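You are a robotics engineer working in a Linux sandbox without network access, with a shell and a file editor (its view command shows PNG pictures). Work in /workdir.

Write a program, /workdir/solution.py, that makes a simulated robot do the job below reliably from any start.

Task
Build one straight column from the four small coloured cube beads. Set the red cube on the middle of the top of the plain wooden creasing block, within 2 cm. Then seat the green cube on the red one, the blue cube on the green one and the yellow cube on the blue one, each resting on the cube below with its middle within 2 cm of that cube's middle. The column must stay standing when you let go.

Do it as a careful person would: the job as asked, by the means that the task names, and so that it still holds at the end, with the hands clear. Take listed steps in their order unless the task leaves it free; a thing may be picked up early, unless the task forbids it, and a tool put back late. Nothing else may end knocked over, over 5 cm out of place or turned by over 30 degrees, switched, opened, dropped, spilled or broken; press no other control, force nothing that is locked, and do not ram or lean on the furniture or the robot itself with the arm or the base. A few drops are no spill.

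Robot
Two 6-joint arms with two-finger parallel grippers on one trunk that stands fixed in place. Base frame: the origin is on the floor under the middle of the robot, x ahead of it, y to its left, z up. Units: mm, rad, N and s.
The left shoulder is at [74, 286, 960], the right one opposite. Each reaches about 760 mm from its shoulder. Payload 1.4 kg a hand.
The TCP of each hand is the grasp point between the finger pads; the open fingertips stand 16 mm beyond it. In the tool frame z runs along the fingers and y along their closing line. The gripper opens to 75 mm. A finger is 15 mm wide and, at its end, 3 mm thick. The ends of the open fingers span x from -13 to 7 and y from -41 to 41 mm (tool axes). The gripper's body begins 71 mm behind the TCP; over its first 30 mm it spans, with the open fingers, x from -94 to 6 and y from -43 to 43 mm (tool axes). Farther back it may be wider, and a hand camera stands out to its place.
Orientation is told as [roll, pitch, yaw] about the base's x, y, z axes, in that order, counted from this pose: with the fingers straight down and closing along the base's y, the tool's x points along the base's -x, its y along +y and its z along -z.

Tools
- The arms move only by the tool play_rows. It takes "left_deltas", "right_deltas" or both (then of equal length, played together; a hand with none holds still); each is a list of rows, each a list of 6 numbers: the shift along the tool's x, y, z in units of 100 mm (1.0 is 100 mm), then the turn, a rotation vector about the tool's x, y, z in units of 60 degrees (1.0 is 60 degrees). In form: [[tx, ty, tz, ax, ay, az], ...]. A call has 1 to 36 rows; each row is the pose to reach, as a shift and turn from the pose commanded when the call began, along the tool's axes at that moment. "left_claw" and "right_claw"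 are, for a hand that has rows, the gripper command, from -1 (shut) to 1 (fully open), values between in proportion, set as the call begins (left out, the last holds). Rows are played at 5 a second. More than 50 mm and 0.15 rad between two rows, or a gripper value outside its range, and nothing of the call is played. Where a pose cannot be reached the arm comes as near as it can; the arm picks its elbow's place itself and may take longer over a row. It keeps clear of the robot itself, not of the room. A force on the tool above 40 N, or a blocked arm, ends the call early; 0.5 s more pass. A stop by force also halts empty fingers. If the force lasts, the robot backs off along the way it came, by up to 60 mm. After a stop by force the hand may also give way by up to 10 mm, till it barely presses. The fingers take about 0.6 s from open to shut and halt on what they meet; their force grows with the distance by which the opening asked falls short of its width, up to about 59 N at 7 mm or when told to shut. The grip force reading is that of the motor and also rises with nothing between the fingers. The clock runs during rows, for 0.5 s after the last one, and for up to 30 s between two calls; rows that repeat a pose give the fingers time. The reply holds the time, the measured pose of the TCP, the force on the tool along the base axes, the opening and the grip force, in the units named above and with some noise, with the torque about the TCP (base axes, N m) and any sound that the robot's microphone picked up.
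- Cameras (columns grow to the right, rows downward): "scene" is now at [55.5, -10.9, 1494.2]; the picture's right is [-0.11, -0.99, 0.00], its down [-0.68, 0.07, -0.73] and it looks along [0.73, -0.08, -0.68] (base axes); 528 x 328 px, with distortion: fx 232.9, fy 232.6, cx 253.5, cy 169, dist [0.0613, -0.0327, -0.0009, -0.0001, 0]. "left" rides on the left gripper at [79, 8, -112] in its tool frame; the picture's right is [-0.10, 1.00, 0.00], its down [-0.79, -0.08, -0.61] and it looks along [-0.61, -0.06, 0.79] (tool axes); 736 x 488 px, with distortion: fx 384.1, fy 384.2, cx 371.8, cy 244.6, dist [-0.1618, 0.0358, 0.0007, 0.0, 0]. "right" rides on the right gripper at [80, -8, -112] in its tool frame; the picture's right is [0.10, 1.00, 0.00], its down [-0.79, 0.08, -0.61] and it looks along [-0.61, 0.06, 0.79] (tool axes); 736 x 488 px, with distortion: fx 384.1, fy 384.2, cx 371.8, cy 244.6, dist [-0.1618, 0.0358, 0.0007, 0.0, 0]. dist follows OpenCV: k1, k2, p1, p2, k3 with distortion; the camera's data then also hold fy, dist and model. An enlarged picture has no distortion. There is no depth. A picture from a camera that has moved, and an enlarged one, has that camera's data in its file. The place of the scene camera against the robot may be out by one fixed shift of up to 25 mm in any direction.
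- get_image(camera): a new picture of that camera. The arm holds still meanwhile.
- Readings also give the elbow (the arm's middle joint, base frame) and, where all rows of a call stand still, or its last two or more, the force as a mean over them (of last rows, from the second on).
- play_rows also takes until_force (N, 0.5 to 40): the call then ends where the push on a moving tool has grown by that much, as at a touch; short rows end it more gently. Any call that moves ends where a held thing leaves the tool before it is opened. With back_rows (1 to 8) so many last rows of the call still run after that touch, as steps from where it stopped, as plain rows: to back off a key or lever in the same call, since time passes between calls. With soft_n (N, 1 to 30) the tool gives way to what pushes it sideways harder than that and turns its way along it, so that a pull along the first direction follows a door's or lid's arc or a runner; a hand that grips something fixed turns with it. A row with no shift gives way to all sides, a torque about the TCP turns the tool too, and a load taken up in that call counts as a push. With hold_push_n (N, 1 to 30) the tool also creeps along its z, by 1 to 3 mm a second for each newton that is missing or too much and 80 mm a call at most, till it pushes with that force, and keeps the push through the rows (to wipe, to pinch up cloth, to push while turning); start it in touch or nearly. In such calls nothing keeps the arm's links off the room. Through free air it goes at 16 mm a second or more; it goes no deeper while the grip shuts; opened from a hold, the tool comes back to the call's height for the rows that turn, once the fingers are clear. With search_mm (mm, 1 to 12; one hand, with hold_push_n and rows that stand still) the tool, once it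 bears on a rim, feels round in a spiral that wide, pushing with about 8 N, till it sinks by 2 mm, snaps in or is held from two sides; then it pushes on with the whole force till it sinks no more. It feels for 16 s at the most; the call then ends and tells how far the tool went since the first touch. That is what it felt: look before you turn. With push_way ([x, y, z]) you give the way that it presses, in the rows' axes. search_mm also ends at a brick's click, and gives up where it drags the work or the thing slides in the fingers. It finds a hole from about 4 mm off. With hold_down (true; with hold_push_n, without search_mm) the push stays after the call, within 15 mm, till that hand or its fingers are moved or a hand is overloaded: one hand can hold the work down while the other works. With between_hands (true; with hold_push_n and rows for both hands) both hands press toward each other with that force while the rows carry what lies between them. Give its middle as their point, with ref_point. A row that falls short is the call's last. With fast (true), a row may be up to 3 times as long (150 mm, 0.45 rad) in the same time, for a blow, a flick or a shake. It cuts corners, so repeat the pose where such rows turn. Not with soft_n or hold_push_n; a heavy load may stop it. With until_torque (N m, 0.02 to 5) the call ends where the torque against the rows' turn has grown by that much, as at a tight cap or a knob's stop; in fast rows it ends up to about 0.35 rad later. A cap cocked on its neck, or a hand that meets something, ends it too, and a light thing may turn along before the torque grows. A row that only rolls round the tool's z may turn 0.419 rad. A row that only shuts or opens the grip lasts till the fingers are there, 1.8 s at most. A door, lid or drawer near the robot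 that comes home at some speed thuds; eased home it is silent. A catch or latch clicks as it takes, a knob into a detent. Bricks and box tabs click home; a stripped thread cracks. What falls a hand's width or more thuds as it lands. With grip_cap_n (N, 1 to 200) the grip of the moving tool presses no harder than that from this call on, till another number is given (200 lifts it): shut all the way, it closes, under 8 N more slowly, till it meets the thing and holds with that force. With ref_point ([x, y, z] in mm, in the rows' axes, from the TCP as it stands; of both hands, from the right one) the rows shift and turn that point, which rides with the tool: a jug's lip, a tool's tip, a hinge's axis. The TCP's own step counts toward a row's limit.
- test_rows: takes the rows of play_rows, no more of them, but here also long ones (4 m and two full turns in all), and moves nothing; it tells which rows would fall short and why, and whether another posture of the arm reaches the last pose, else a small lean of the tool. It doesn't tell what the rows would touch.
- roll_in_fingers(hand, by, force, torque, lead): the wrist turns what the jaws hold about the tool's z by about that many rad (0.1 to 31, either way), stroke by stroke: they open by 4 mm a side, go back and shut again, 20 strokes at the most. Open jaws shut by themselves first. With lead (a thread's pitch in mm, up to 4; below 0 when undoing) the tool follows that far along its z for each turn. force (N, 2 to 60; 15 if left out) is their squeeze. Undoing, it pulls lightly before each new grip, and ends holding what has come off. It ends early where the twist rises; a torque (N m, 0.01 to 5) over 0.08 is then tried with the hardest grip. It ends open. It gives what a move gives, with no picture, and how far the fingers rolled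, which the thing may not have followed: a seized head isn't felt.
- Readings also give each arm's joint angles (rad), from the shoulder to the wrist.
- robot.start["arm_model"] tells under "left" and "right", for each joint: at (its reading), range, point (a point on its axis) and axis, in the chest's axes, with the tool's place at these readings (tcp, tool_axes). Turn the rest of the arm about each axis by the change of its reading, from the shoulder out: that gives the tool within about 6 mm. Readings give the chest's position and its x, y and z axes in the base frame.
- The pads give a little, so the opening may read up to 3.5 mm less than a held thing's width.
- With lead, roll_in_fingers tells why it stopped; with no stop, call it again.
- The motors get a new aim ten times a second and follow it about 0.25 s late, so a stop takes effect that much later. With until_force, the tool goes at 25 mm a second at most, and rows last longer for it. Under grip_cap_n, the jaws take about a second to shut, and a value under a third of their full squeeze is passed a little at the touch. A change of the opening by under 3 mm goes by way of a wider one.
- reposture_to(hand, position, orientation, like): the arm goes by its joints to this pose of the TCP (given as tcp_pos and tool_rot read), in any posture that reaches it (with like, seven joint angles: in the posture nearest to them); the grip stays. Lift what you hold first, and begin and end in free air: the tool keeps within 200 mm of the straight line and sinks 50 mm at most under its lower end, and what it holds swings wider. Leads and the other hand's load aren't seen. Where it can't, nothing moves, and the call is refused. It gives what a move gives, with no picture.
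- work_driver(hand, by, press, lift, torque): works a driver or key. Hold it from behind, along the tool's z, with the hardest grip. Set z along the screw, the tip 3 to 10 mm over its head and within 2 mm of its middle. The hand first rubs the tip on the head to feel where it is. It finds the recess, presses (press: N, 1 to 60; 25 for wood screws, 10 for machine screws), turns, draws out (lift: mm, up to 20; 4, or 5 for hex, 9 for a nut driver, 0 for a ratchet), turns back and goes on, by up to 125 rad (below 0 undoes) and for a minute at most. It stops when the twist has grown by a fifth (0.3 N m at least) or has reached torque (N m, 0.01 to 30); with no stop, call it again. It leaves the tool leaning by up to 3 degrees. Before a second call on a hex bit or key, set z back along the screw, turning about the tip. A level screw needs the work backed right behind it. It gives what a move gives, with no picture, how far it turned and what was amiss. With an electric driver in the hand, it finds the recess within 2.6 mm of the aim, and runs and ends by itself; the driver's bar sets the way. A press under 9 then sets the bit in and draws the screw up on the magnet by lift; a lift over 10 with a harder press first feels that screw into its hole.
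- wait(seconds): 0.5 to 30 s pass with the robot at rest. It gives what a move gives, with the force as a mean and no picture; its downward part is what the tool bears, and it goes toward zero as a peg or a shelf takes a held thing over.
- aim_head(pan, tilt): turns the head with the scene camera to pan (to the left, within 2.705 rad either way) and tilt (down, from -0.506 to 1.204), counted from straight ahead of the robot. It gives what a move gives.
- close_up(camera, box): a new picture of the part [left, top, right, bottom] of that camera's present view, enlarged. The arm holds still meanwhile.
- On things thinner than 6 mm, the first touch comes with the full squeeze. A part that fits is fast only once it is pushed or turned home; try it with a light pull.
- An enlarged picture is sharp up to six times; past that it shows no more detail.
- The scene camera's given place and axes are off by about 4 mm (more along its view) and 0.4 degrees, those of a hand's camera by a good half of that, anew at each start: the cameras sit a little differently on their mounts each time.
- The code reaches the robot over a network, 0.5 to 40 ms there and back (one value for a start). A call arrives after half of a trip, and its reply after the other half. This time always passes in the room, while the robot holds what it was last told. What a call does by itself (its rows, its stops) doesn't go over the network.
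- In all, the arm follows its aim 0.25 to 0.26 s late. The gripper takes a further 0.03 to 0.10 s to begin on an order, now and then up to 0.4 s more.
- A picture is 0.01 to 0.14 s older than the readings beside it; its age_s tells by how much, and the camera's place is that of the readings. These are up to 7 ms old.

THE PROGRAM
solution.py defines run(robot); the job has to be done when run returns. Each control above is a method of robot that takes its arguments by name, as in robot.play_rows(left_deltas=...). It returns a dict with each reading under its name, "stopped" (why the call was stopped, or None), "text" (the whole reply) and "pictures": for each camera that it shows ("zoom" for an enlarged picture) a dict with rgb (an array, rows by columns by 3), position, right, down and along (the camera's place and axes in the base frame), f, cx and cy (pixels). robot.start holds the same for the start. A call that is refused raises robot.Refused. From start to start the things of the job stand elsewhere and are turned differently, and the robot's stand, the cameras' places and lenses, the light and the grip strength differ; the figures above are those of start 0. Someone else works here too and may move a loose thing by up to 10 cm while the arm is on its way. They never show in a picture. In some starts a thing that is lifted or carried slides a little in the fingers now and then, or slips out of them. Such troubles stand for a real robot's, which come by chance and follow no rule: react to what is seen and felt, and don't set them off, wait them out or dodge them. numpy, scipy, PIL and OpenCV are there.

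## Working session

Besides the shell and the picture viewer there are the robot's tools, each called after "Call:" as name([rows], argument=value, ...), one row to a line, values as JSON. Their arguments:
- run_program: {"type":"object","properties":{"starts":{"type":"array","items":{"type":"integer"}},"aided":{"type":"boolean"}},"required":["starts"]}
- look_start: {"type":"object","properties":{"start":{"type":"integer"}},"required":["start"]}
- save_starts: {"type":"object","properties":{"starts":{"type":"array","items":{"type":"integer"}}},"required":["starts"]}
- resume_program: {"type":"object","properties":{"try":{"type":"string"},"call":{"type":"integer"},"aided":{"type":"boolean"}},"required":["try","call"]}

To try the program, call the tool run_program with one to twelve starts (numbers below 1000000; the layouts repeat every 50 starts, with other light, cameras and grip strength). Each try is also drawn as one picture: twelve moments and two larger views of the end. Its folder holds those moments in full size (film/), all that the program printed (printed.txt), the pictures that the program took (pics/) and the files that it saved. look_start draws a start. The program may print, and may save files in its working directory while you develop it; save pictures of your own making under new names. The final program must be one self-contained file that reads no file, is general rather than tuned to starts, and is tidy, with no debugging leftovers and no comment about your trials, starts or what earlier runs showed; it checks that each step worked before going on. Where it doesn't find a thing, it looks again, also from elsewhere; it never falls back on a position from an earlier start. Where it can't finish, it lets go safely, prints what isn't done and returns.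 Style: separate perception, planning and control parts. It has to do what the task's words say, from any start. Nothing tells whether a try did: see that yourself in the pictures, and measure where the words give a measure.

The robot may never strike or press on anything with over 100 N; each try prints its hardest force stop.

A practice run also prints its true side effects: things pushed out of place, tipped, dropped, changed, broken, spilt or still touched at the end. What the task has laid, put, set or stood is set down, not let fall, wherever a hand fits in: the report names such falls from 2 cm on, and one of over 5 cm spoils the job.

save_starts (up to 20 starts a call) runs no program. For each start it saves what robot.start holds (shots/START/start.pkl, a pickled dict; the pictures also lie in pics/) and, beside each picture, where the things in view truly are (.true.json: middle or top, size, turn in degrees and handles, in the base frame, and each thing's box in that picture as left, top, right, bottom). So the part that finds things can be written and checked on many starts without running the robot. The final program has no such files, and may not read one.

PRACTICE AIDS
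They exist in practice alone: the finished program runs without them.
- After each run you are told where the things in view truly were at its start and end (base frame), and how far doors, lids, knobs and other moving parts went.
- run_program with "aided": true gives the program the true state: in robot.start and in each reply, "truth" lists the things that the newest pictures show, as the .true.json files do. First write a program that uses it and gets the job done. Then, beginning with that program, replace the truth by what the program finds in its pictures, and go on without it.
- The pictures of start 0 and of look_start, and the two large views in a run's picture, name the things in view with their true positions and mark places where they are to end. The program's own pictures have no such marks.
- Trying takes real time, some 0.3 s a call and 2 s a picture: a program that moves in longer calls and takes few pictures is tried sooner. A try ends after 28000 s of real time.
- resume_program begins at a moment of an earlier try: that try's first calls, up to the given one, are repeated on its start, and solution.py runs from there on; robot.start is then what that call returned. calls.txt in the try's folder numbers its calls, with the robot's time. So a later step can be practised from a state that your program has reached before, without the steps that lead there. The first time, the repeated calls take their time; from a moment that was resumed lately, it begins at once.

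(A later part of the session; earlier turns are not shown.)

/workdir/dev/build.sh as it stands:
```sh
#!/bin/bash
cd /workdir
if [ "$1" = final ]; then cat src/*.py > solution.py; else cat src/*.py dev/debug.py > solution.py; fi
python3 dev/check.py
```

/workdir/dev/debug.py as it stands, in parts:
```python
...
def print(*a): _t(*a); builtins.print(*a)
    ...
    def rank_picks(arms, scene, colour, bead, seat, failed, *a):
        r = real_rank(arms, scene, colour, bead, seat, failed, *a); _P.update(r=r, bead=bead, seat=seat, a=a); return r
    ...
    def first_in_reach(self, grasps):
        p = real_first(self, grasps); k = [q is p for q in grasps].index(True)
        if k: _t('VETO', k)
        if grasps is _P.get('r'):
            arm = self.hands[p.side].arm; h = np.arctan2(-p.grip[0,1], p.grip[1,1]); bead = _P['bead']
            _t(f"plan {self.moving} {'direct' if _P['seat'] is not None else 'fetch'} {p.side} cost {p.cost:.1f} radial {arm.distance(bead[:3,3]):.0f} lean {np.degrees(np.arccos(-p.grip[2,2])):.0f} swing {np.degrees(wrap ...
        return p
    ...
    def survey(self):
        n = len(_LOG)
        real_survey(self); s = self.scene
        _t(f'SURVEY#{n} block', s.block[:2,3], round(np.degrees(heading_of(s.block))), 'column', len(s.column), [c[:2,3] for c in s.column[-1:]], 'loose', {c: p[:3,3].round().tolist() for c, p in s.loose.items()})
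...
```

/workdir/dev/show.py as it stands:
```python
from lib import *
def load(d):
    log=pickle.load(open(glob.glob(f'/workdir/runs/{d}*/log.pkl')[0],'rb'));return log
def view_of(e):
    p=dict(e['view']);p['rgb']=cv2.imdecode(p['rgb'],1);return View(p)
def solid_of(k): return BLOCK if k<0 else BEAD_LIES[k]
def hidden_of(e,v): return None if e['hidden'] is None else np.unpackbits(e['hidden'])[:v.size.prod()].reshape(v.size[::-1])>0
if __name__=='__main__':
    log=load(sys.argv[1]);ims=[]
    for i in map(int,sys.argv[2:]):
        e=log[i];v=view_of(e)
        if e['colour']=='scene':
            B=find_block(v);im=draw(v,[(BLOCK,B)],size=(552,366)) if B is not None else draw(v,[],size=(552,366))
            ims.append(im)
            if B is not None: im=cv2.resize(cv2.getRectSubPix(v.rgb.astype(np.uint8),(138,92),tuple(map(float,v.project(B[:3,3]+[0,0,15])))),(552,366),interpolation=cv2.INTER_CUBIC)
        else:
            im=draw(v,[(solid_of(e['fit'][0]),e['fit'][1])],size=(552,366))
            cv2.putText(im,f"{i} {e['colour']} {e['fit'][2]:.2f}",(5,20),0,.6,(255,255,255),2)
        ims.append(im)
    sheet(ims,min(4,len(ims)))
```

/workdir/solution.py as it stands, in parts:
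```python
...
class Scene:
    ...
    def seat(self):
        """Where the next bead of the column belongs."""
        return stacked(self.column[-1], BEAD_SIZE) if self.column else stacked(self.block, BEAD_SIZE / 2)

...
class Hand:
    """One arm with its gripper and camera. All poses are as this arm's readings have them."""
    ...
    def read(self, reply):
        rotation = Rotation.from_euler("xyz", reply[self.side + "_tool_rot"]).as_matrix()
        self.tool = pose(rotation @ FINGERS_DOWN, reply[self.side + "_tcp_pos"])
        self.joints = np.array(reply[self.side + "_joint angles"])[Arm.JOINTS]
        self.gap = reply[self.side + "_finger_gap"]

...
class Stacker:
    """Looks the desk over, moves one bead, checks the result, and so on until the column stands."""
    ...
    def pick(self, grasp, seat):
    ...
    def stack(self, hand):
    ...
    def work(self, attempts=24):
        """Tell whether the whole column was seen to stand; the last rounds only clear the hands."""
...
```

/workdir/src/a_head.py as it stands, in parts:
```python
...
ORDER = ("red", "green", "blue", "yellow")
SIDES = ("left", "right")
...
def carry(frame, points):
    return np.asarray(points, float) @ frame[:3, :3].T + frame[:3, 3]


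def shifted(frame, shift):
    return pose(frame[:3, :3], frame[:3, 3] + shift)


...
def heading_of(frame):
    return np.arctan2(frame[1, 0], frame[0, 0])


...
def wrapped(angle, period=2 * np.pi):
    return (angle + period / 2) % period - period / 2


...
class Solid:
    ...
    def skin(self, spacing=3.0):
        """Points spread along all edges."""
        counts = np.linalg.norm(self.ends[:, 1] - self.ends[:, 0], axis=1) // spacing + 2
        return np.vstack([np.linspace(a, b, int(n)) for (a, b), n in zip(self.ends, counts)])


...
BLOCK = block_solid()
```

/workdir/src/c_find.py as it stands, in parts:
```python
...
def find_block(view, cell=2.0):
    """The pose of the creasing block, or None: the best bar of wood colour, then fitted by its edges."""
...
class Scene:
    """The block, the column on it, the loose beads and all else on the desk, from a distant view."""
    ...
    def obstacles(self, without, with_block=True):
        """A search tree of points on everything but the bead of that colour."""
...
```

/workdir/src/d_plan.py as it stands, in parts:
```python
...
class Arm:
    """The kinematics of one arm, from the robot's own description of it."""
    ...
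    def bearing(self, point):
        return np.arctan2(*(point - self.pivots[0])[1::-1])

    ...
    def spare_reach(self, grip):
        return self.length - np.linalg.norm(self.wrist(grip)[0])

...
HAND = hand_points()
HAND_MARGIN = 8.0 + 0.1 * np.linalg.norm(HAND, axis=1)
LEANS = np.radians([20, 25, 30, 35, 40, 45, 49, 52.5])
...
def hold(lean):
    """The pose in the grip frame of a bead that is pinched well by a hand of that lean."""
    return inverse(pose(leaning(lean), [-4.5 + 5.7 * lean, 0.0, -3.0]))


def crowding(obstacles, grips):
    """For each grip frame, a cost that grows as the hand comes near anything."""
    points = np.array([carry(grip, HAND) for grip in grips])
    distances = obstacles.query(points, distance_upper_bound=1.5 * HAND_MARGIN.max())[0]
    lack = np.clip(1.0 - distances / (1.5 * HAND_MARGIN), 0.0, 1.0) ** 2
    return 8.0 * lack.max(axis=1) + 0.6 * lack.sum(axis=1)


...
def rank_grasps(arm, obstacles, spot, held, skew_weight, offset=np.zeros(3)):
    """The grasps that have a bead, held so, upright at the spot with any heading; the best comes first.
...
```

View /workdir/runs/031_start172/film.png

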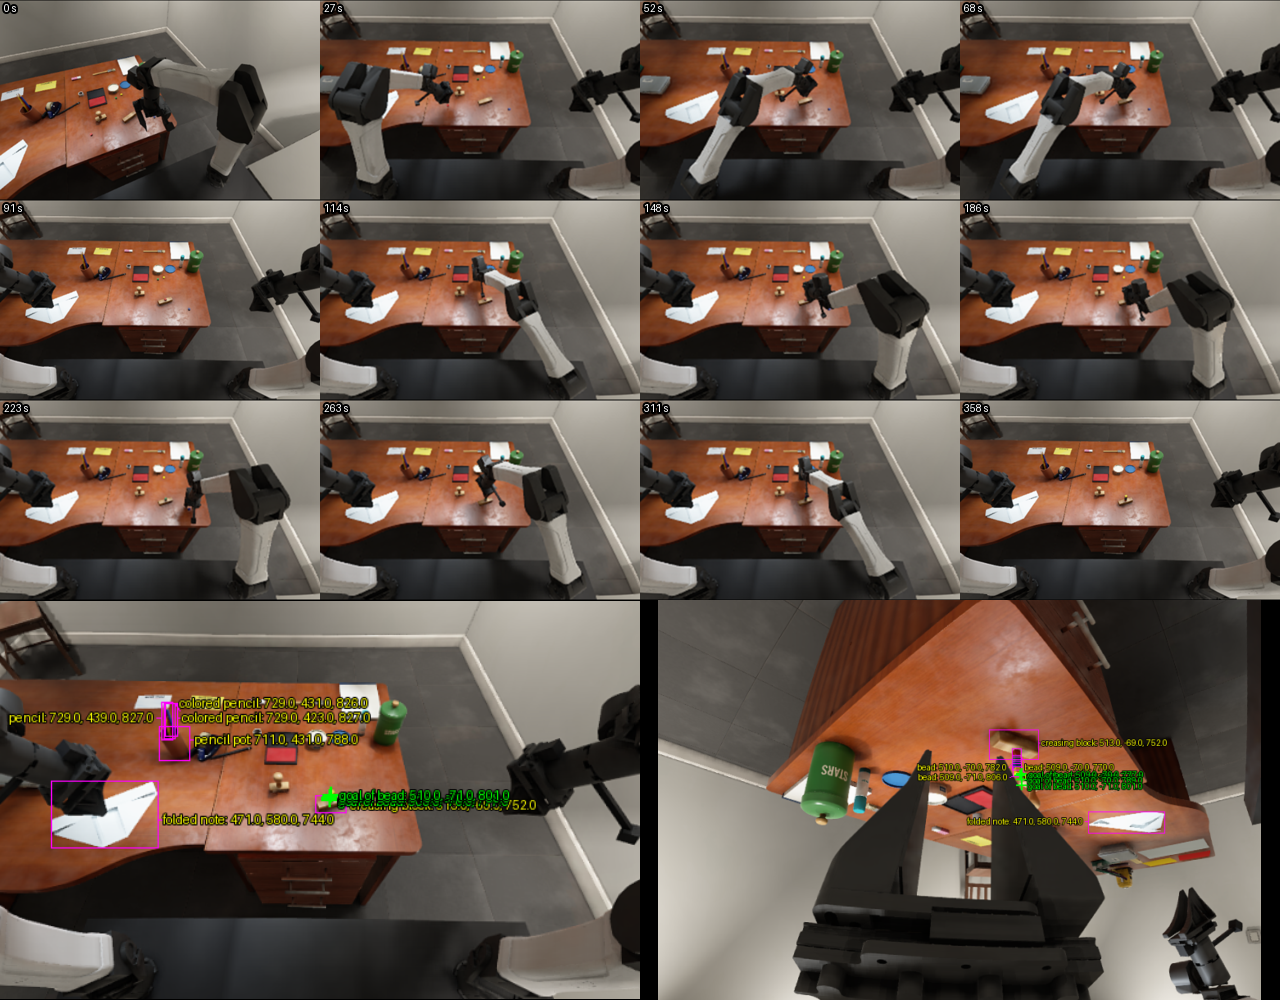

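```bash
cd /workdir; sed -n 86,199p runs/031_start172/trace.txt | grep -v "^    fit" | cut -c1-190
```

```text
SURVEY#33 block [515.7 -70.4] 112 column 1 [array([514.3, -71.2])] loose {'green': [696.0, -30.0, 746.0], 'blue': [460.0, -212.0, 746.0], 'yellow': [712.0, -71.0, 746.0]}
plan green fetch right cost 12.4 radial 691 lean 53 swing -18 skew 7 ()
  right n27 at [671.8 -44.3 875.4] moved [ 333.3  355.6 -109.4] lag [ 0.2 -2.   5.4] ang 0.009 lean 53 gap 74.9 F [-6. -4.  0.] hw [ 5 11  6  5] ld [ 5 11 -6 -5] sp 25 
calibrate right True [ 2.8 -0.1  1. ]
  right n9 at [690.5 -34.9 815.9] moved [ 20.6   9.4 -56.5] lag [ 2.1 -0.9  7.9] ang 0.012 lean 53 gap 29.7 F [-8. -5.  0.] hw [ 5 11  6  5] ld [ 5 11 -6 -5] sp 15 
plan green direct right cost 10.5 radial 692 lean 55 swing -19 skew 7 (array([-3.5, 10.6,  5.5]),)
  right n11 at [691.8 -19.8 790. ] moved [  1.8  15.1 -25.7] lag [ 2.3 -1.9  4.2] ang 0.006 lean 54 gap 29.7 F [-4. -3.  1.] hw [ 5 11  6  5] ld [ 5 11 -6 -5] sp 13 
  > error [ 2.  -2.2 40.5] rot [-0.   0.6  0.1]
  right n11 at [688.  -18.8 767.4] moved [ -3.    1.1 -22.6] lag [ 1.9 -1.6  9.3] ang 0.010 lean 55 gap 29.7 F [-1. -2.  1.] hw [ 5 11  3  5] ld [ 5 11  3 -5] sp 16 
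  > error [-1.9 -1.4 18.2] rot [-0.4  0.4  0. ]
  right n8 at [690.7 -17.1 756.3] moved [  3.8   1.7 -10.8] lag [ 1.1 -3.   6.1] ang 0.007 lean 55 gap 29.7 F [-4. -2.  2.] hw [ 5 11  3  5] ld [ 4 11 -3 -5] sp 14 
  > error [0.8 0.3 6.8] rot [-0.2  0.   0.1]
  right n8 at [691.4 -16.1 754.1] moved [ 1.6  0.8 -2.1] lag [ 3.8 -1.  10.5] ang 0.016 lean 55 gap 29.7 F [1. 0. 1.] hw [ 5 11  4  5] ld [ 2 11  4 -5] sp 15 
  > error [1.2 1.  4.9] rot [-0.  -0.4  0.2]
  right n9 at [691.4 -15.8 755. ] moved [1.  0.4 1. ] lag [ 1.  -1.9 -0.4] ang 0.006 lean 56 gap 29.7 F [ 1.  0. -1.] hw [ 5 12 12 10] ld [  2 -12  12 -10] sp 17 
  > error [1.2 1.6 4.9] rot [ 0.1 -0.4  0.2]
  right n7 at [689.6 -17.9 748.3] moved [-0.9 -2.3 -6.4] lag [-0.1 -1.5 -4. ] ang 0.011 lean 55 gap 29.7 F [ 7.  4. -1.] hw [ 5 15 12 10] ld [  1 -15  12 -10] sp 18 
  > error [-1.5  0.4 -1.9] rot [-0.1 -0.1  0.3]
take
  right n2 at [689.7 -17.8 747.8] moved [ 0.7  0.  -0.3] lag [ 0.7  0.  -0.3] ang 0.003 lean 55 gap 29.7 F [ 9.  5. -1.] hw [ 5 15 12 10] ld [  1  -6  -3 -10] sp 17 
  right n7 at [690.2 -18.4 747.7] moved [ 0.5 -0.6 -0.1] lag [ 1.3 -0.6 -0.4] ang 0.010 lean 56 gap 11.3 F [-1. -1. -0.] hw [ 5 15  3 10] ld [  1 -15   3 -10] sp 17 
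  right n8 at [685.4 -21.7 764.6] moved [-4.7 -3.3 16.9] lag [ -3.5  -3.9 -13.1] ang 0.015 lean 55 gap 11.3 F [ 3.  1. -3.] hw [ 5 15  3  2] ld [  3 -15   3   2] sp 18 
taken 11.3
  right n8 at [680.8 -24.4 812.4] moved [-3.8 -2.9 47.8] lag [ 0.7 -1.9 -7.9] ang 0.005 lean 55 gap 11.3 F [ 5.  3. -2.] hw [ 5 15  3  2] ld [  3 -15   3   2] sp 25 
  right n24 at [463.5 -94.9 816.3] moved [-217.3  -70.5    3.9] lag [ 0.1 -2.4 -3.9] ang 0.017 lean 53 gap 11.3 F [ 2.  1. -2.] hw [ 5 11  6  5] ld [  5 -11   6  -5] sp 250 
  right n3 at [463.5 -94.8 816.3] moved [0.  0.1 0. ] lag [ 0.1 -2.3 -3.9] ang 0.017 lean 53 gap 11.3 F [ 3.  2. -2.] hw [ 5 11  6  5] ld [  5 -11   6  -5] sp 250 
  right n12 at [514.1 -66.5 815.3] moved [51.3 28.5 -1.1] lag [-1.9 -0.6  0.8] ang 0.006 lean 56 gap 11.3 F [-3. -1.  1.] hw [ 2 10  3  5] ld [-2 10 -3 -5] sp 204 
  > error [ 2.1 -2.3 35.3] rot [-0.1  2.2 -0.1]
  right n6 at [513.  -63.7 797.6] moved [ -0.3   3.  -17.8] lag [ 2.3 -0.2  4.9] ang 0.007 lean 58 gap 11.3 F [ 0. -0.  2.] hw [ 2 10 11  5] ld [ 2 10 11 -5] sp 216 
  > error [ 2.3 -2.2 17.1] rot [-0.2  0.4 -0.1]
  right n4 at [510.2 -62.9 788. ] moved [-1.8  1.1 -9.3] lag [ 2.3 -0.5  5.2] ang 0.006 lean 58 gap 11.3 F [ 0. -0.  2.] hw [ 2 10 11  5] ld [ 2 10 11 -5] sp 220 
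  > error [ 0.8 -0.1  7.6] rot [-0.2  0.3 -0.3]
  right n3 at [509.7 -62.9 783.5] moved [ 0.5  0.2 -4.3] lag [ 2.3 -0.2  5.1] ang 0.005 lean 58 gap 11.3 F [ 0. -0.  3.] hw [ 3 10 12  5] ld [ 3 10 12 -5] sp 220 
  > error [-1.  -0.1  3.2] rot [-0.2 -0.2  0.2]
  right n3 at [509.  -63.6 780.2] moved [ 0.2 -0.5 -3.2] lag [ 0.7 -1.5  3.9] ang 0.005 lean 58 gap 11.3 F [-0. -1.  3.] hw [ 3 10 12  5] ld [ 3 10  5 -5] sp 219 
  > error [-1.8 -0.2 -0.1] rot [-0.1  0.3  0.3]
  right n5 at [508.6 -63.5 784.9] moved [0.3 0.4 5.1] lag [-1.1 -2.3 -6.8] ang 0.014 lean 58 gap 11.3 F [ 2.  2. -4.] hw [ 3 14 12  7] ld [  3 -14   6   7] sp 219 
  > error [-2.5  0.2  3.8] rot [-0.4  0.6 -0.8]
  right n5 at [515.5 -59.7 793.1] moved [7.7 4.2 8.4] lag [-2.6 -2.8 -7.9] ang 0.018 lean 59 gap 11.3 F [-1. -1. -2.] hw [ 3 14  4  7] ld [  2 -14  -4   7] sp 213 
  > error [ 6.3  0.1 11.9] rot [-0.2  0.  -0.2]
  right n4 at [512.  -61.5 795. ] moved [-2.8 -1.8  2.1] lag [-0.3 -1.4 -6. ] ang 0.018 lean 59 gap 11.3 F [ 4.  2. -1.] hw [ 3 14  6  7] ld [  2 -14   6  -7] sp 221 
  > error [ 2.1  0.6 14.3] rot [-0.3 -3.2 -0. ]
  right n6 at [508.8 -64.8 783.2] moved [ -2.4  -2.8 -11.7] lag [-1.2  0.   2.6] ang 0.009 lean 56 gap 11.3 F [-3. -0.  2.] hw [ 3 10  9 10] ld [-3 10 -9 10] sp 210 
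  > error [-2.3  1.3  3.2] rot [0.1 2.9 0.1]
  right n5 at [511.5 -64.9 785.4] moved [3.4 0.1 2.5] lag [-4.3 -1.5 -9.2] ang 0.019 lean 55 gap 11.3 F [-0.  1. -3.] hw [ 3 13  9 10] ld [ -3 -13  -9  10] sp 207 
  > error [-0.3 -0.3  5.1] rot [0.2 0.4 0. ]
  right n4 at [513.7 -63.4 784. ] moved [ 3.1  1.8 -1.4] lag [-1.9 -0.1  1.1] ang 0.004 lean 56 gap 11.3 F [-4. -1.  2.] hw [ 3 12 10  2] ld [ -3  12 -10  -2] sp 207 
  > error [ 2.9 -0.3  4.2] rot [ 0.1 -0.6 -0.3]
  right n4 at [507.9 -65.5 782.9] moved [-4.9 -1.7 -1.2] lag [-1.2  0.4 -7.4] ang 0.011 lean 56 gap 11.3 F [ 3.  1. -3.] hw [ 3 14  7  2] ld [ -3 -14   7   0] sp 214 
  > error [-3.6 -0.   2.5] rot [ 0.   0.1 -0.4]
  right n4 at [511.5 -64.6 789.1] moved [4.5 1.3 6.4] lag [-4.6 -2.5 -9.7] ang 0.021 lean 56 gap 11.3 F [ 2.  0. -2.] hw [ 3 14  5  2] ld [ -1 -14  -5   2] sp 207 
  > error [ 0.1 -0.3  9. ] rot [-0.  -0.1 -0.6]
  right n6 at [512.1 -64.1 782.7] moved [ 1.6  0.5 -6.8] lag [-0.  -0.1  2.7] ang 0.007 lean 56 gap 11.3 F [-3. -1.  2.] hw [ 3 11  5  2] ld [ 0 11 -2 -2] sp 208 
  > error [0.7 0.2 2.9] rot [ 0.1 -0.2  0.1]
  right n3 at [511.9 -64.2 782.2] moved [ 0.8  0.2 -0.3] lag [0.2 0.3 4.2] ang 0.005 lean 56 gap 11.3 F [-1.  0.  2.] hw [ 3 12  5  7] ld [-1 12  1 -7] sp 209 
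  > error [0.5 0.1 2.4] rot [ 0.1 -0.1 -0.1]
  right n3 at [511.8 -63.8 779.9] moved [ 0.9  0.6 -2. ] lag [0.5 1.1 3.9] ang 0.005 lean 56 gap 11.3 F [-1.  0.  1.] hw [ 3 12  5  7] ld [-1 12  4 -7] sp 209 
  > error [1.  0.1 0.2] rot [ 0.3 -0.   0.4]
  right n2 at [511.4 -63.4 780.3] moved [0.4 0.8 0.3] lag [0.4 0.8 0.3] ang 0.002 lean 56 gap 11.3 F [1. 1. 0.] hw [ 3 12  6  7] ld [-1  2  6 -2] sp 210 
  right n4 at [511.5 -63.5 780.3] moved [ 0.1 -0.1 -0. ] lag [0.4 0.6 0.3] ang 0.001 lean 56 gap 30.5 F [0. 1. 0.] hw [ 3 12  6  7] ld [-1  2  6 -2] sp 210 
  right n4 at [508.2 -66.6 806.6] moved [-3.3 -3.  26.3] lag [-2.9 -2.4 -8.7] ang 0.014 lean 55 gap 30.5 F [-1. -0. -2.] hw [ 3 15  6  5] ld [  2 -15   2   5] sp 207 
seated green [-0.1 -0.1  0.4]
  right n7 at [508.8 -66.6 911.2] moved [  1.4   0.3 104.6] lag [-2.3 -2.4 -8.8] ang 0.014 lean 55 gap 30.5 F [ 0.  1. -3.] hw [ 5 11  6  5] ld [  4 -11  -6   5] sp 176 
  right n18 at [ 339.4 -397.8  983.1] moved [-169.4 -331.2   71.9] lag [-0.6  2.2 -1.9] ang 0.011 lean 26 gap 30.5 F [-2.  2. -2.] hw [ 5 11  6  5] ld [ -5 -11  -6   5] sp 136 
call 169 t 199.2
SURVEY#82 block [511.3 -72. ] -71 column 2 [array([511.9, -72.6])] loose {'blue': [460.0, -212.0, 746.0], 'yellow': [712.0, -71.0, 746.0]}
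```

```bash
cd /workdir; cat > dev/x8.py <<'EOF'


def run(robot):
    S = Stacker(robot); S.survey(); sc = S.scene
    S.moving = 'green'; S.doubted['green'].append(sc.loose['green'][:3, 3])
    g = S.first_in_reach(rank_picks(S.arms, sc, 'green', sc.loose['green'], sc.seat(), []))
    S.pick(g, sc.seat()); S.stack(S.hands[g.side])
    print('green is on the block')
    S.brought = 0
    real = Hand.holds_well; left = {'blue': 1}
    def holds_well(self, colour, meant):
        ok = real(self, colour, meant)
        if left.get(colour):
            left[colour] -= 1
            return False
        return ok
    Hand.holds_well = holds_well
    print('done', S.work())
EOF
cat src/*.py dev/x8.py dev/debug.py > solution.py; python3 -c "import ast;ast.parse(open('solution.py').read())"
```

```text
(no output)
```

Call:
run_program(starts=[63,72], aided=true)

```text
start 63: the program ran to its end; ended at 504 s after 446 calls; force stops 0; side effects: none; picture: runs/032_start63/film.png
truly, at the start (base frame, mm): bead middle [397.0, 21.0, 746.0], turned -180.0 degrees; creasing block middle [338.0, 3.0, 752.0], turned -92.0 degrees; bead middle [501.0, 77.0, 746.0], turned -16.0 degrees; bead middle [441.0, 13.0, 746.0], turned 4.0 degrees; bead middle [526.0, -58.0, 746.0], turned -133.0 degrees; rubber stamp middle [551.0, 120.0, 777.0], turned -82.0 degrees; pen cap middle [646.0, 309.0, 745.0], turned -158.0 degrees; ink pad middle [654.0, 90.0, 746.0], turned -90.0 degrees; black pen middle [668.0, 254.0, 745.0], turned -158.0 degrees; tape spool middle [683.0, 339.0, 784.0], turned -20.0 degrees; tape roll middle [679.0, 340.0, 783.0], turned -20.0 degrees; tape dispenser middle [682.0, 338.0, 768.0], turned -20.0 degrees; eraser middle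 [663.0, 387.0, 749.0], turned -34.0 degrees; colored pencil middle [679.0, 423.0, 827.0], turned -91.0 degrees; pencil pot middle [661.0, 431.0, 788.0], turned -90.0 degrees; colored pencil middle [679.0, 431.0, 826.0], turned -90.0 degrees
truly, at the end (base frame, mm): bead middle [343.0, 3.0, 770.0], turned -100.0 degrees; creasing block middle [338.0, 3.0, 752.0], turned -92.0 degrees; bead middle [343.0, 4.0, 782.0], turned -17.0 degrees; bead middle [343.0, 3.0, 794.0], turned -24.0 degrees; bead middle [344.0, 3.0, 806.0], turned -114.0 degrees; folded note middle [421.0, 580.0, 744.0]; colored pencil middle [679.0, 423.0, 827.0], turned -91.0 degrees; colored pencil middle [679.0, 431.0, 826.0], turned -90.0 degrees; pencil middle [679.0, 439.0, 827.0], turned -89.0 degrees; pencil pot middle [661.0, 431.0, 788.0], turned -90.0 degrees; eraser middle [663.0, 387.0, 749.0], turned -34.0 degrees; pen cap middle [646.0, 309.0, 745.0], turned -158.0 degrees; tape spool middle [683.0, 339.0, 784.0], turned -20.0 degrees; tape roll middle [679.0, 340.0, 783.0], turned -20.0 degrees; rubber stamp middle [551.0, 120.0, 777.0], turned -82.0 degrees; tape dispenser middle [682.0, 338.0, 768.0], turned -20.0 degrees
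truly, parts that move: ink pad lid turns from 0 (shut) to 178 (open) degrees: 178 at the start, 178 to 178 on the way, 178 at the end; top desk pedestal drawer slides from 0 (shut) to 325 (open) mm: 0 at the start, 0 to 0 on the way, 0 at the end; middle desk pedestal drawer slides from 0 (shut) to 325 (open) mm: 0 at the start, 0 to 0 on the way, 0 at the end
green is on the block
Setback: the blue bead was held badly, so it was put back.
done True

start 72: the program ran to its end; ended at 586 s after 533 calls; force stops 0; side effects: none; picture: runs/032_start72/film.png
truly, at the start (base frame, mm): bead middle [484.0, 154.0, 746.0], turned -156.0 degrees; creasing block middle [516.0, -68.0, 752.0], turned 111.0 degrees; bead middle [691.0, -27.0, 746.0], turned 179.0 degrees; bead middle [461.0, -208.0, 746.0], turned 168.0 degrees; bead middle [707.0, -67.0, 746.0], turned 167.0 degrees; folded note middle [471.0, 580.0, 744.0]; pencil pot middle [711.0, 431.0, 788.0], turned -90.0 degrees; pencil middle [729.0, 439.0, 827.0], turned -89.0 degrees; colored pencil middle [729.0, 431.0, 826.0], turned -90.0 degrees; colored pencil middle [729.0, 423.0, 827.0], turned -91.0 degrees; rubber stamp middle [570.0, 88.0, 777.0], turned -82.0 degrees; eraser middle [713.0, 387.0, 749.0], turned -34.0 degrees; pen cap middle [696.0, 309.0, 745.0], turned -158.0 degrees; tape roll middle [729.0, 340.0, 783.0], turned -20.0 degrees; tape spool middle [733.0, 339.0, 784.0], turned -20.0 degrees
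truly, at the end (base frame, mm): bead middle [508.0, -68.0, 770.0], turned 119.0 degrees; creasing block middle [514.0, -69.0, 752.0], turned 110.0 degrees; bead middle [509.0, -67.0, 782.0], turned -149.0 degrees; bead middle [509.0, -68.0, 794.0], turned -149.0 degrees; bead middle [509.0, -68.0, 806.0], turned -150.0 degrees; folded note middle [471.0, 580.0, 744.0]; colored pencil middle [729.0, 423.0, 827.0], turned -91.0 degrees; colored pencil middle [729.0, 431.0, 826.0], turned -90.0 degrees; pencil middle [729.0, 439.0, 827.0], turned -89.0 degrees; pencil pot middle [711.0, 431.0, 788.0], turned -90.0 degrees
truly, parts that move: ink pad lid turns from 0 (shut) to 178 (open) degrees: 178 at the start, 178 to 178 on the way, 178 at the end; top desk pedestal drawer slides from 0 (shut) to 325 (open) mm: 0 at the start, 0 to 0 on the way, 0 at the end; middle desk pedestal drawer slides from 0 (shut) to 325 (open) mm: 0 at the start, 0 to 0 on the way, 0 at the end
green is on the block
Setback: the blue bead was held badly, so it was put back.
done True
```

```bash
cd /workdir; python3 dev/sum.py 032; grep -n "SURVEY" runs/032_start72/trace.txt | cut -c1-200; ls runs/032_start72/film
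```

```text
== 032_start63
   green r c1.6 r587 l53 sw33 sk0 off[-5, 26, 13] | pick 6 [-1. -1.6 0.5] g11.6 | seat 10 [0.7 0.6 0.2]->[-0.8 -0.2 0.3] 
   green F/r c3.4 r424 l24 sw29 sk0 off[-7, 32, 3] | pick 5 [-0.5 1.8 -1.4] g11.6 
   red l c1.2 r442 l20 sw-51 sk-0 off[1, 8, 0] | pick 6 [ 0.4 -0.3 0.9] g11.5 | seat 6 [ 0.1 -0.3 0.8]->[-0.3 0.3 1.2] 
   green l c0.6 r373 l21 sw12 sk-0 off[2, 11, -1] | pick 5 [0.5 1.4 0.7] g11.3 | seat 6 [0.6 1.2 0.9]->[-0.5 0.6 0.6] 
   blue r c1.1 r504 l21 sw-38 sk0 off[-1, 28, 2] | pick 6 [ 0.7 -0. 0.6] g11.4 | !Setback: the blue bead was held badly, so it was put back. 
   blue l c1.1 r481 l21 sw40 sk0 off[1, 12, 2] | pick 6 [ 0.5 -0.3 -0.7] g11.3 | seat 6 [-0.6 0.5 0.4]->[-0.9 -1.3 0.7] 
   yellow r c0.6 r534 l24 sw17 sk0 off[0, 28, 2] | pick 8 [-1.4 -0.1 -0.7] g11.7 | seat 6 [-0.4 -0.1 0.2]->[0.8 0.4 0. ] 
== 032_start72
   green r c10.3 r691 l55 sw-19 sk7 off[-12, -2, 7] | pick 7 [-0.8 -2.2 -0.6] g11.3 | seat 7 [-0.4 -0.9 0.4]->[ 0.1 -0.4 0.2] 
   green F/l c3.8 r588 l38 sw-27 sk-0 off[-13, -20, 7] | pick 7 [-0.3 0.3 0.5] g11.5 
   red l c1.4 r453 l33 sw45 sk0 off[-8, -20, -1] | pick 5 [-0.1 -0. 1. ] g11.7 | seat 8 [-2.1 -0.6 1.2]->[-1.6 1.1 0.3] 
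   green r c0.9 r524 l20 sw38 sk0 off[-8, -5, 3] | pick 8 [-0.8 1.2 -0.4] g11.7 | seat 18 [ 0.3 -0.7 1. ]->[0.1 0.6 1.1] 
   blue r c0.7 r414 l22 sw-25 sk-0 off[-7, -7, 1] | pick 7 [-1.2 -1. 0.8] g11.1 | !Setback: the blue bead was held badly, so it was put back. 
   blue r c1.4 r416 l22 sw-25 sk-0 off[-7, -7, 1] | pick 7 [-2. -0.6 -0.3] g11.6 | seat 5 [-1.1 -0.6 0. ]->[-0.4 -1.1 0.1] 
   yellow r c9.5 r690 l55 sw-20 sk15 off[-13, -3, 7] | pick 15 [-0.7 -0.2 -2.1] g11.6 | seat 15 [-0.6 -0.6 -0.2]->[-1.6 -1.2 0.7] 
5:SURVEY#0 block [523.5 -59.4] -69 column 0 [] loose {'red': [495.0, 167.0, 746.0], 'green': [704.0, -18.0, 746.0], 'blue': [470.0, -200.0, 746.0], 'yellow': [720.0, -58.0, 746.0]}
85:SURVEY#31 block [520.9 -60.3] -71 column 0 [] loose {'red': [495.0, 167.0, 746.0], 'green': [521.0, -61.0, 770.0], 'blue': [470.0, -200.0, 746.0], 'yellow': [720.0, -58.0, 746.0]}
148:SURVEY#43 block [520.9 -60.3] -71 column 0 [] loose {'red': [495.0, 167.0, 746.0], 'green': [450.0, 64.0, 746.0], 'blue': [470.0, -200.0, 746.0], 'yellow': [720.0, -58.0, 746.0]}
224:SURVEY#74 block [521.  -60.3] -71 column 1 [array([519.6, -59.9])] loose {'green': [450.0, 64.0, 746.0], 'blue': [470.0, -200.0, 746.0], 'yellow': [720.0, -58.0, 746.0]}
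349:SURVEY#128 block [521.  -60.3] -71 column 2 [array([520.7, -57.2])] loose {'blue': [470.0, -200.0, 746.0], 'yellow': [720.0, -58.0, 746.0]}
408:SURVEY#139 block [521.  -60.3] -71 column 2 [array([520.6, -57.2])] loose {'blue': [472.0, -200.0, 746.0], 'yellow': [720.0, -58.0, 746.0]}
478:SURVEY#166 block [520.9 -60.3] -71 column 3 [array([520.2, -58.2])] loose {'yellow': [720.0, -58.0, 746.0]}
613:SURVEY#222 block [520.9 -60.3] -71 column 4 [array([520.9, -58.2])] loose {}
00_0s.png
01_36s.png
02_70s.png
03_102s.png
04_136s.png
05_184s.png
06_228s.png
07_302s.png
08_402s.png
09_466s.png
10_546s.png
11_586s.png
```

```bash
cd /workdir; cat dev/lib.py | head -40; cat dev/t28.py | head -60; ls shots | tr '\n' ' '
```

```text
import glob,pickle,sys,time
exec(''.join(open(f).read() for f in sorted(glob.glob('/workdir/src/*.py'))))
np.set_printoptions(linewidth=200,suppress=True,precision=2)
def draw(view,items,crop=None,size=None,gain=1.0):
    k=2;im=cv2.resize(np.clip(view.rgb*gain,0,255).astype(np.uint8),None,fx=k,fy=k,interpolation=cv2.INTER_CUBIC)
    for solid,T in items:
        e,o=solid.edges_seen_from(carry(inverse(T),view.eye),False)
        for a,b in (view.project(carry(T,e))+.5)*k-.5:
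            cv2.line(im,tuple((a*16).astype(int)),tuple((b*16).astype(int)),(0,255,255),1,cv2.LINE_AA,4)
    if crop:
        c=np.mean([view.project(carry(T,s.points.mean(0))) for s,T in items],0)*k
        im=cv2.getRectSubPix(im,(crop*k,crop*k),(float(c[0]),float(c[1])))
    if size: im=cv2.resize(im,size,interpolation=cv2.INTER_AREA)
    return im
def sheet(ims,n,name='/workdir/dev/v.png'):
    ims=list(ims)
    while len(ims)%n: ims.append(np.zeros_like(ims[0]))
    cv2.imwrite(name,np.vstack([np.hstack(ims[i:i+n]) for i in range(0,len(ims),n)])[:,:,::-1])
from show import *
import os
from multiprocessing import Pool
def job(d):
    log=pickle.load(open(d+'/log.pkl','rb'));out=[]
    for j,q in enumerate(log):
        if q['colour'] in('scene','wood') or q['fit'][2]<0.8: continue
        first=q['spread'][0]==6
        if not first and j%3: continue
        v=view_of(q);h=hidden_of(q,v);s=solid_of(q['fit'][0]);P=q['fit'][1]
        shown=v.silhouette(s,P)&~h
        out.append((os.path.basename(d),j,q['colour'],first,[(v.score(c)[shown]>-0.03).mean() for c in ORDER],(v.rgb[shown].max(axis=1)<45).mean(),np.median(v.rgb[shown],axis=0)))
    return out
if __name__=='__main__':
    ds=[d for d in sorted(glob.glob('/workdir/runs/0*')) if os.path.exists(d+'/log.pkl') and int(os.path.basename(d)[:3]) in (14,17,18,26,29,30)]
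    with Pool(2) as p: R=sum(p.map(job,ds),[])
    pickle.dump(R,open('/tmp/fills.pkl','wb'))
    for first in (True,False):
      for k,col in enumerate(ORDER):
        r=[x for x in R if x[2]==col and x[3]==first];F=np.array([x[4] for x in r])
        print(first,col,len(r),'own',np.percentile(F[:,k],[0,2,10,50]),'others max',F.max(axis=0),'dark',np.percentile([x[5] for x in r],[50,90,100]),'beaten',(F.argmax(axis=1)!=k).sum())
    for x in R:
        if x[3] and x[4][ORDER.index(x[2])]<0.7: print(x[0],x[1],x[2],np.round(x[4],2),round(x[5],2),x[6])
0 1 10 11 12 13 14 15 16 17 18 19 2 20 21 22 23 24 25 26 27 28 29 3 30 31 32 33 34 35 36 37 38 39 4 5 6 7 8 9 
```

```bash
cd /workdir; sed -n 5,45p runs/032_start72/trace.txt | grep -v "^    fit" | cut -c1-190
```

```text
SURVEY#0 block [523.5 -59.4] -69 column 0 [] loose {'red': [495.0, 167.0, 746.0], 'green': [704.0, -18.0, 746.0], 'blue': [470.0, -200.0, 746.0], 'yellow': [720.0, -58.0, 746.0]}
plan green direct right cost 17.1 radial 703 lean 53 swing -11 skew 15 ()
  right n28 at [674.2 -33.8 877.1] moved [ 334.7  367.3 -106.4] lag [ 0.6 -1.4  7.1] ang 0.009 lean 53 gap 74.9 F [-8. -3. -1.] hw [ 5 11  6  5] ld [ 5 11 -6 -5] sp 25 
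calibrate right True [ 1.4 -0.6 -1.5]
  right n9 at [688.5 -27.5 812.9] moved [ 16.6   7.5 -63.5] lag [-0.9 -2.8  4.9] ang 0.005 lean 53 gap 29.6 F [-6. -3.  1.] hw [ 5 11  6  5] ld [ 5 11 -6 -5] sp 15 
plan green direct right cost 10.3 radial 691 lean 55 swing -19 skew 7 (array([-12. ,  -2.4,   7.3]),)
  right n10 at [693.5 -18.7 797. ] moved [  5.2   8.7 -15.4] lag [ 1.6 -1.7  6.1] ang 0.007 lean 55 gap 29.6 F [-2. -2.  1.] hw [ 5 11  6 10] ld [  5  11  -6 -10] sp 10 
  > error [ 4.8 -0.5 45.1] rot [ 0.  -0.1  0. ]
  right n12 at [689.  -20.1 771.3] moved [ -3.9  -1.4 -25.5] lag [ 3.5 -2.4 10.7] ang 0.014 lean 54 gap 29.6 F [0. 0. 2.] hw [ 6 11  9 10] ld [  6  11   9 -10] sp 14 
  > error [ 0.2 -2.2 19.5] rot [-0.2  0.5  0.2]
  right n8 at [686.4 -18.3 756.5] moved [ -2.    2.  -13.9] lag [ 0.5 -2.8  6.9] ang 0.006 lean 54 gap 29.6 F [-5. -3.  3.] hw [ 6 11 12 10] ld [  6  11  12 -10] sp 14 
  > error [-2.7 -0.5  4.6] rot [-0.5  0.8  0.3]
  right n8 at [693.  -15.7 765.3] moved [7.3 2.6 9.7] lag [1.3 0.5 6.7] ang 0.009 lean 55 gap 29.6 F [-5. -2.  1.] hw [ 6 11  3  3] ld [ 1 11 -3  3] sp 10 
  > error [ 3.9  3.1 13.4] rot [0.1 0.  0.1]
  right n9 at [686.6 -20.2 756.9] moved [-5.9 -4.6 -7.6] lag [ -4.6  -2.9 -14.9] ang 0.026 lean 54 gap 29.6 F [ 3.  2. -2.] hw [ 6 16  3  3] ld [  2 -16   3  -3] sp 15 
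  > error [-3.4 -0.6  3.8] rot [-0.4  0.8  0.1]
  right n9 at [690.3 -19.8 761.5] moved [4.2 0.5 5.1] lag [0.1 2.1 6.4] ang 0.016 lean 55 gap 29.6 F [-8. -4.  2.] hw [ 6 20 12 10] ld [ -1  20 -12  10] sp 12 
  > error [0.2 1.3 9.9] rot [0.1 0.2 0.1]
  right n9 at [689.4 -23.4 751.1] moved [-0.5 -3.7 -9.9] lag [0.4 2.2 8. ] ang 0.009 lean 54 gap 29.6 F [-7. -3.  2.] hw [ 6 20 12 10] ld [ -6  20  12 -10] sp 14 
  > error [-0.8 -2.2 -0.6] rot [-0.2  0.8  0.1]
take
  right n2 at [690.1 -22.5 750.4] moved [ 1.   0.8 -0.1] lag [ 1.   0.8 -0.1] ang 0.007 lean 55 gap 29.6 F [ 6.  4. -0.] hw [ 6 20 12 10] ld [ -2   1  12 -10] sp 15 
  right n7 at [690.  -23.3 750. ] moved [-0.1 -0.7 -0.3] lag [ 0.9  0.  -0.4] ang 0.004 lean 54 gap 11.3 F [0. 0. 0.] hw [ 6 20 12 10] ld [ -2   3  10 -10] sp 15 
  right n8 at [686.1 -24.6 766.7] moved [-3.9 -1.4 16.6] lag [ -3.   -1.3 -13.4] ang 0.020 lean 53 gap 11.3 F [ 4.  2. -2.] hw [ 6 22  3  2] ld [ -4 -22  -3   2] sp 15 
taken 11.3
  right n9 at [676.7 -30.2 798.8] moved [-8.7 -5.5 32.7] lag [ -1.8  -1.3 -11.2] ang 0.025 lean 53 gap 11.3 F [ 7.  4. -1.] hw [ 6 22 12  2] ld [ -2 -22  12   2] sp 25 
  right n23 at [473.5 -81.8 804.3] moved [-203.2  -51.6    5.5] lag [ 0.7 -1.9 -5.7] ang 0.021 lean 52 gap 11.3 F [ 3.  1. -2.] hw [ 5 11  6  5] ld [  5 -11   6  -5] sp 234 
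  right n3 at [473.4 -81.8 804.3] moved [-0.1  0.   0. ] lag [ 0.6 -1.9 -5.7] ang 0.021 lean 52 gap 11.3 F [ 4.  1. -2.] hw [ 5 11  6  5] ld [  5 -11   6  -5] sp 234 
```

```bash
cd /workdir/dev; cat show.py | head -20; cat > t29.py <<'EOF'
from show import *
log=pickle.load(open('/workdir/runs/032_start72/log.pkl','rb'))
start=pickle.load(open('/workdir/shots/22/start.pkl','rb'))
v=view_of(log[0]);b=find_block(v);sc=Scene(v,b,0,{c:[] for c in ORDER})
arms=[Arm(start,s) for s in SIDES]
off=np.array([-12,-2.4,7.3])
bead=shifted(sc.loose['green'],off)
ob=sc.obstacles('green')
blk=cKDTree(carry(b,BLOCK.skin()))
for arm in arms[1:]:
  for lean in LEANS[-3:]:
    for g in rank_grasps(arm,ob,bead,hold(lean),1.0,off)[:6]:
        G=shifted(g.grip,-off);P=carry(G,HAND);d=ob.query(P)[0];k=np.argmin(d/HAND_MARGIN)
        h=np.arctan2(-G[0,1],G[1,1])
        print(f'lean {np.degrees(lean):.0f} cost {g.cost:.1f} crowd {crowding(ob,[G])[0]:.1f} spare {arm.spare_reach(g.grip):.0f} swing {np.degrees(wrapped(h-arm.bearing(bead[:3,3]))):.0f} skew {np.degrees(wrapped(h-heading_of(bead),np.pi/2)):.0f} nearest {HAND[k]} d {d[k]:.0f} z {P[k,2]-740:.0f} block d {blk.query(P)[0].min():.0f}')
EOF
python3 t29.py
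```

```text
from lib import *
def load(d):
    log=pickle.load(open(glob.glob(f'/workdir/runs/{d}*/log.pkl')[0],'rb'));return log
def view_of(e):
    p=dict(e['view']);p['rgb']=cv2.imdecode(p['rgb'],1);return View(p)
def solid_of(k): return BLOCK if k<0 else BEAD_LIES[k]
def hidden_of(e,v): return None if e['hidden'] is None else np.unpackbits(e['hidden'])[:v.size.prod()].reshape(v.size[::-1])>0
if __name__=='__main__':
    log=load(sys.argv[1]);ims=[]
    for i in map(int,sys.argv[2:]):
        e=log[i];v=view_of(e)
        if e['colour']=='scene':
            B=find_block(v);im=draw(v,[(BLOCK,B)],size=(552,366)) if B is not None else draw(v,[],size=(552,366))
            ims.append(im)
            if B is not None: im=cv2.resize(cv2.getRectSubPix(v.rgb.astype(np.uint8),(138,92),tuple(map(float,v.project(B[:3,3]+[0,0,15])))),(552,366),interpolation=cv2.INTER_CUBIC)
        else:
            im=draw(v,[(solid_of(e['fit'][0]),e['fit'][1])],size=(552,366))
            cv2.putText(im,f"{i} {e['colour']} {e['fit'][2]:.2f}",(5,20),0,.6,(255,255,255),2)
        ims.append(im)
    sheet(ims,min(4,len(ims)))
lean 45 cost 22.4 crowd 1.9 spare -9 swing -4 skew 22 nearest [  88.  -20. -145.] d 21 z 43 block d 21
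lean 45 cost 23.4 crowd 1.8 spare -12 swing -11 skew 15 nearest [  88.  -20. -145.] d 21 z 43 block d 21
lean 45 cost 27.6 crowd 1.6 spare -17 swing -19 skew 8 nearest [  88.  -20. -145.] d 22 z 43 block d 22
lean 45 cost 28.9 crowd 2.0 spare -9 swing 4 skew 30 nearest [  88.   20. -145.] d 21 z 43 block d 21
lean 45 cost 32.2 crowd 2.5 spare -12 swing 11 skew 38 nearest [-76.28 -37.2  -64.  ] d 15 z 102 block d 22
lean 45 cost 35.1 crowd 1.2 spare -24 swing -26 skew 0 nearest [  88.  -20. -145.] d 24 z 43 block d 24
lean 49 cost 11.7 crowd 5.2 spare 3 swing -11 skew 15 nearest [  88.  -20. -145.] d 10 z 32 block d 10
lean 49 cost 12.5 crowd 5.1 spare 5 swing -4 skew 22 nearest [  88.  -20. -145.] d 10 z 32 block d 10
lean 49 cost 16.2 crowd 4.7 spare -3 swing -19 skew 8 nearest [  88.  -20. -145.] d 10 z 32 block d 10
lean 49 cost 18.8 crowd 5.0 spare 5 swing 4 skew 30 nearest [  88.   20. -145.] d 9 z 32 block d 9
lean 49 cost 19.3 crowd 4.6 spare 3 swing 11 skew 38 nearest [  88.   20. -145.] d 11 z 32 block d 11
lean 49 cost 21.7 crowd 2.0 spare -3 swing 19 skew -45 nearest [-68.12 -34.8  -56.  ] d 16 z 91 block d 29
lean 53 cost 10.8 crowd 7.5 spare 8 swing -19 skew 8 nearest [  88.  -20. -145.] d 3 z 21 block d 3
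lean 53 cost 11.2 crowd 5.4 spare -0 swing -26 skew 0 nearest [  88.  -20. -145.] d 8 z 21 block d 8
lean 53 cost 11.5 crowd 8.3 spare 14 swing -11 skew 15 nearest [  88.  -20. -145.] d 2 z 21 block d 2
lean 53 cost 13.1 crowd 8.3 spare 17 swing -4 skew 22 nearest [  88.  -20. -145.] d 2 z 21 block d 2
lean 53 cost 14.3 crowd 1.6 spare 9 swing 19 skew -45 nearest [  0.  -25.2 -24. ] d 11 z 18 block d 27
lean 53 cost 17.9 crowd 6.6 spare 14 swing 11 skew 38 nearest [  88.   20. -145.] d 5 z 21 block d 5
```

```bash
cd /workdir; cat dev/check.py; dev/build.sh final; awk 'length>110 {print FILENAME": "FNR": "length": "$0}' src/*.py; cat dev/ed.py; python3 -m pyflakes solution.py 2>&1 | head; python3 -m pycodestyle --max-line-length=110 solution.py 2>&1 | head -30
```

```text
import dis,builtins,types,sys,ast
sys.path.insert(0,'/workdir');import solution
src=open('/workdir/solution.py').read();code=compile(src,'s','exec');used=set()
def walk(c):
    for i in dis.get_instructions(c):
        if i.opname=='LOAD_GLOBAL' or i.opname=='LOAD_NAME':
            used.add(i.argval)
            if i.opname=='LOAD_GLOBAL' and not hasattr(solution,i.argval) and not hasattr(builtins,i.argval): print('UNDEFINED',i.argval,c.co_name)
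    for k in c.co_consts:
        if isinstance(k,types.CodeType): walk(k)
walk(code)
print('unused:',[n for n in vars(solution) if n not in used and not n.startswith('_') and n!='run'])
T=ast.parse(src);defined={n.name for n in ast.walk(T) if isinstance(n,ast.FunctionDef)}|{n.attr for n in ast.walk(T) if isinstance(n,ast.Attribute) and isinstance(n.ctx,ast.Store)}|{n.id for n in ast.walk(T) if isinstance(n,ast.Name) and isinstance(n.ctx,ast.Store)}
for n in ast.walk(T):
    if isinstance(n,ast.Attribute) and isinstance(n.value,ast.Name) and n.value.id in('self','hand','scene','view','stacker','arm') and n.attr not in defined: print('ATTR?',n.value.id,n.attr,n.lineno)
unused: ['heading_of']
src/b_fit.py: 90: 112:             "wood": np.minimum.reduce([tan - np.median(tan[usual]) - 0.09, warm, golden - 0.12, 0.15 - yellow]),
src/c_find.py: 101: 111:                                for corner in ((0, 0), np.array(p["rgb"].shape[1::-1]) - 1)] for p in pictures])
src/c_find.py: 198: 112:     clutter = cv2.morphologyEx(1 - bare, cv2.MORPH_OPEN, cv2.getStructuringElement(cv2.MORPH_ELLIPSE, (13, 13)))
src/d_plan.py: 121: 116:     """Fingers that shut on a bead askew turn it and shift it; from about 30 degrees on it may jam or spring out."""
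src/d_plan.py: 122: 115:     return np.interp(np.degrees(np.abs(wrapped(skews, np.pi / 2))), [0, 7.5, 15, 22.5, 30], [0, 0.5, 1.8, 3.6, 10])
src/d_plan.py: 169: 113:     """Where to put a bead back: nearer to a stretched arm, as far as there is room, so that it can turn more."""
src/d_plan.py: 180: 114:     """Where a hand sees its goal well: so high above it and, if there is room, back by more the more it leans."""
src/e_control.py: 118: 111:             rows = max(np.linalg.norm((goal - self.aim)[:3, 3]) / stride, angle_between(self.aim, goal) / 0.08,
src/e_control.py: 249: 113:                    for swivel in ((0.0, np.pi) if BLOCK in shapes else (0.0, -0.5, 0.5)) for depth in (0, -1, 1)]
src/e_control.py: 339: 111:                     other, colour, likeliest(other, spot_beads(other, colour), self.doubted[colour]))) is None:
def sub(path, old, new):
    p='/workdir/src/'+path;s=open(p).read()
    assert s.count(old)==1,(s.count(old),old)
    open(p,'w').write(s.replace(old,new))
def between(path, a, b, new):
    p='/workdir/src/'+path;s=open(p).read()
    assert s.count(a)==1,(s.count(a),a)
    i=s.index(a);j=s.index(b,i) if b else len(s)
    open(p,'w').write(s[:i]+new+s[j:])
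python3.13: No module named pyflakes
python3.13: No module named pycodestyle
```

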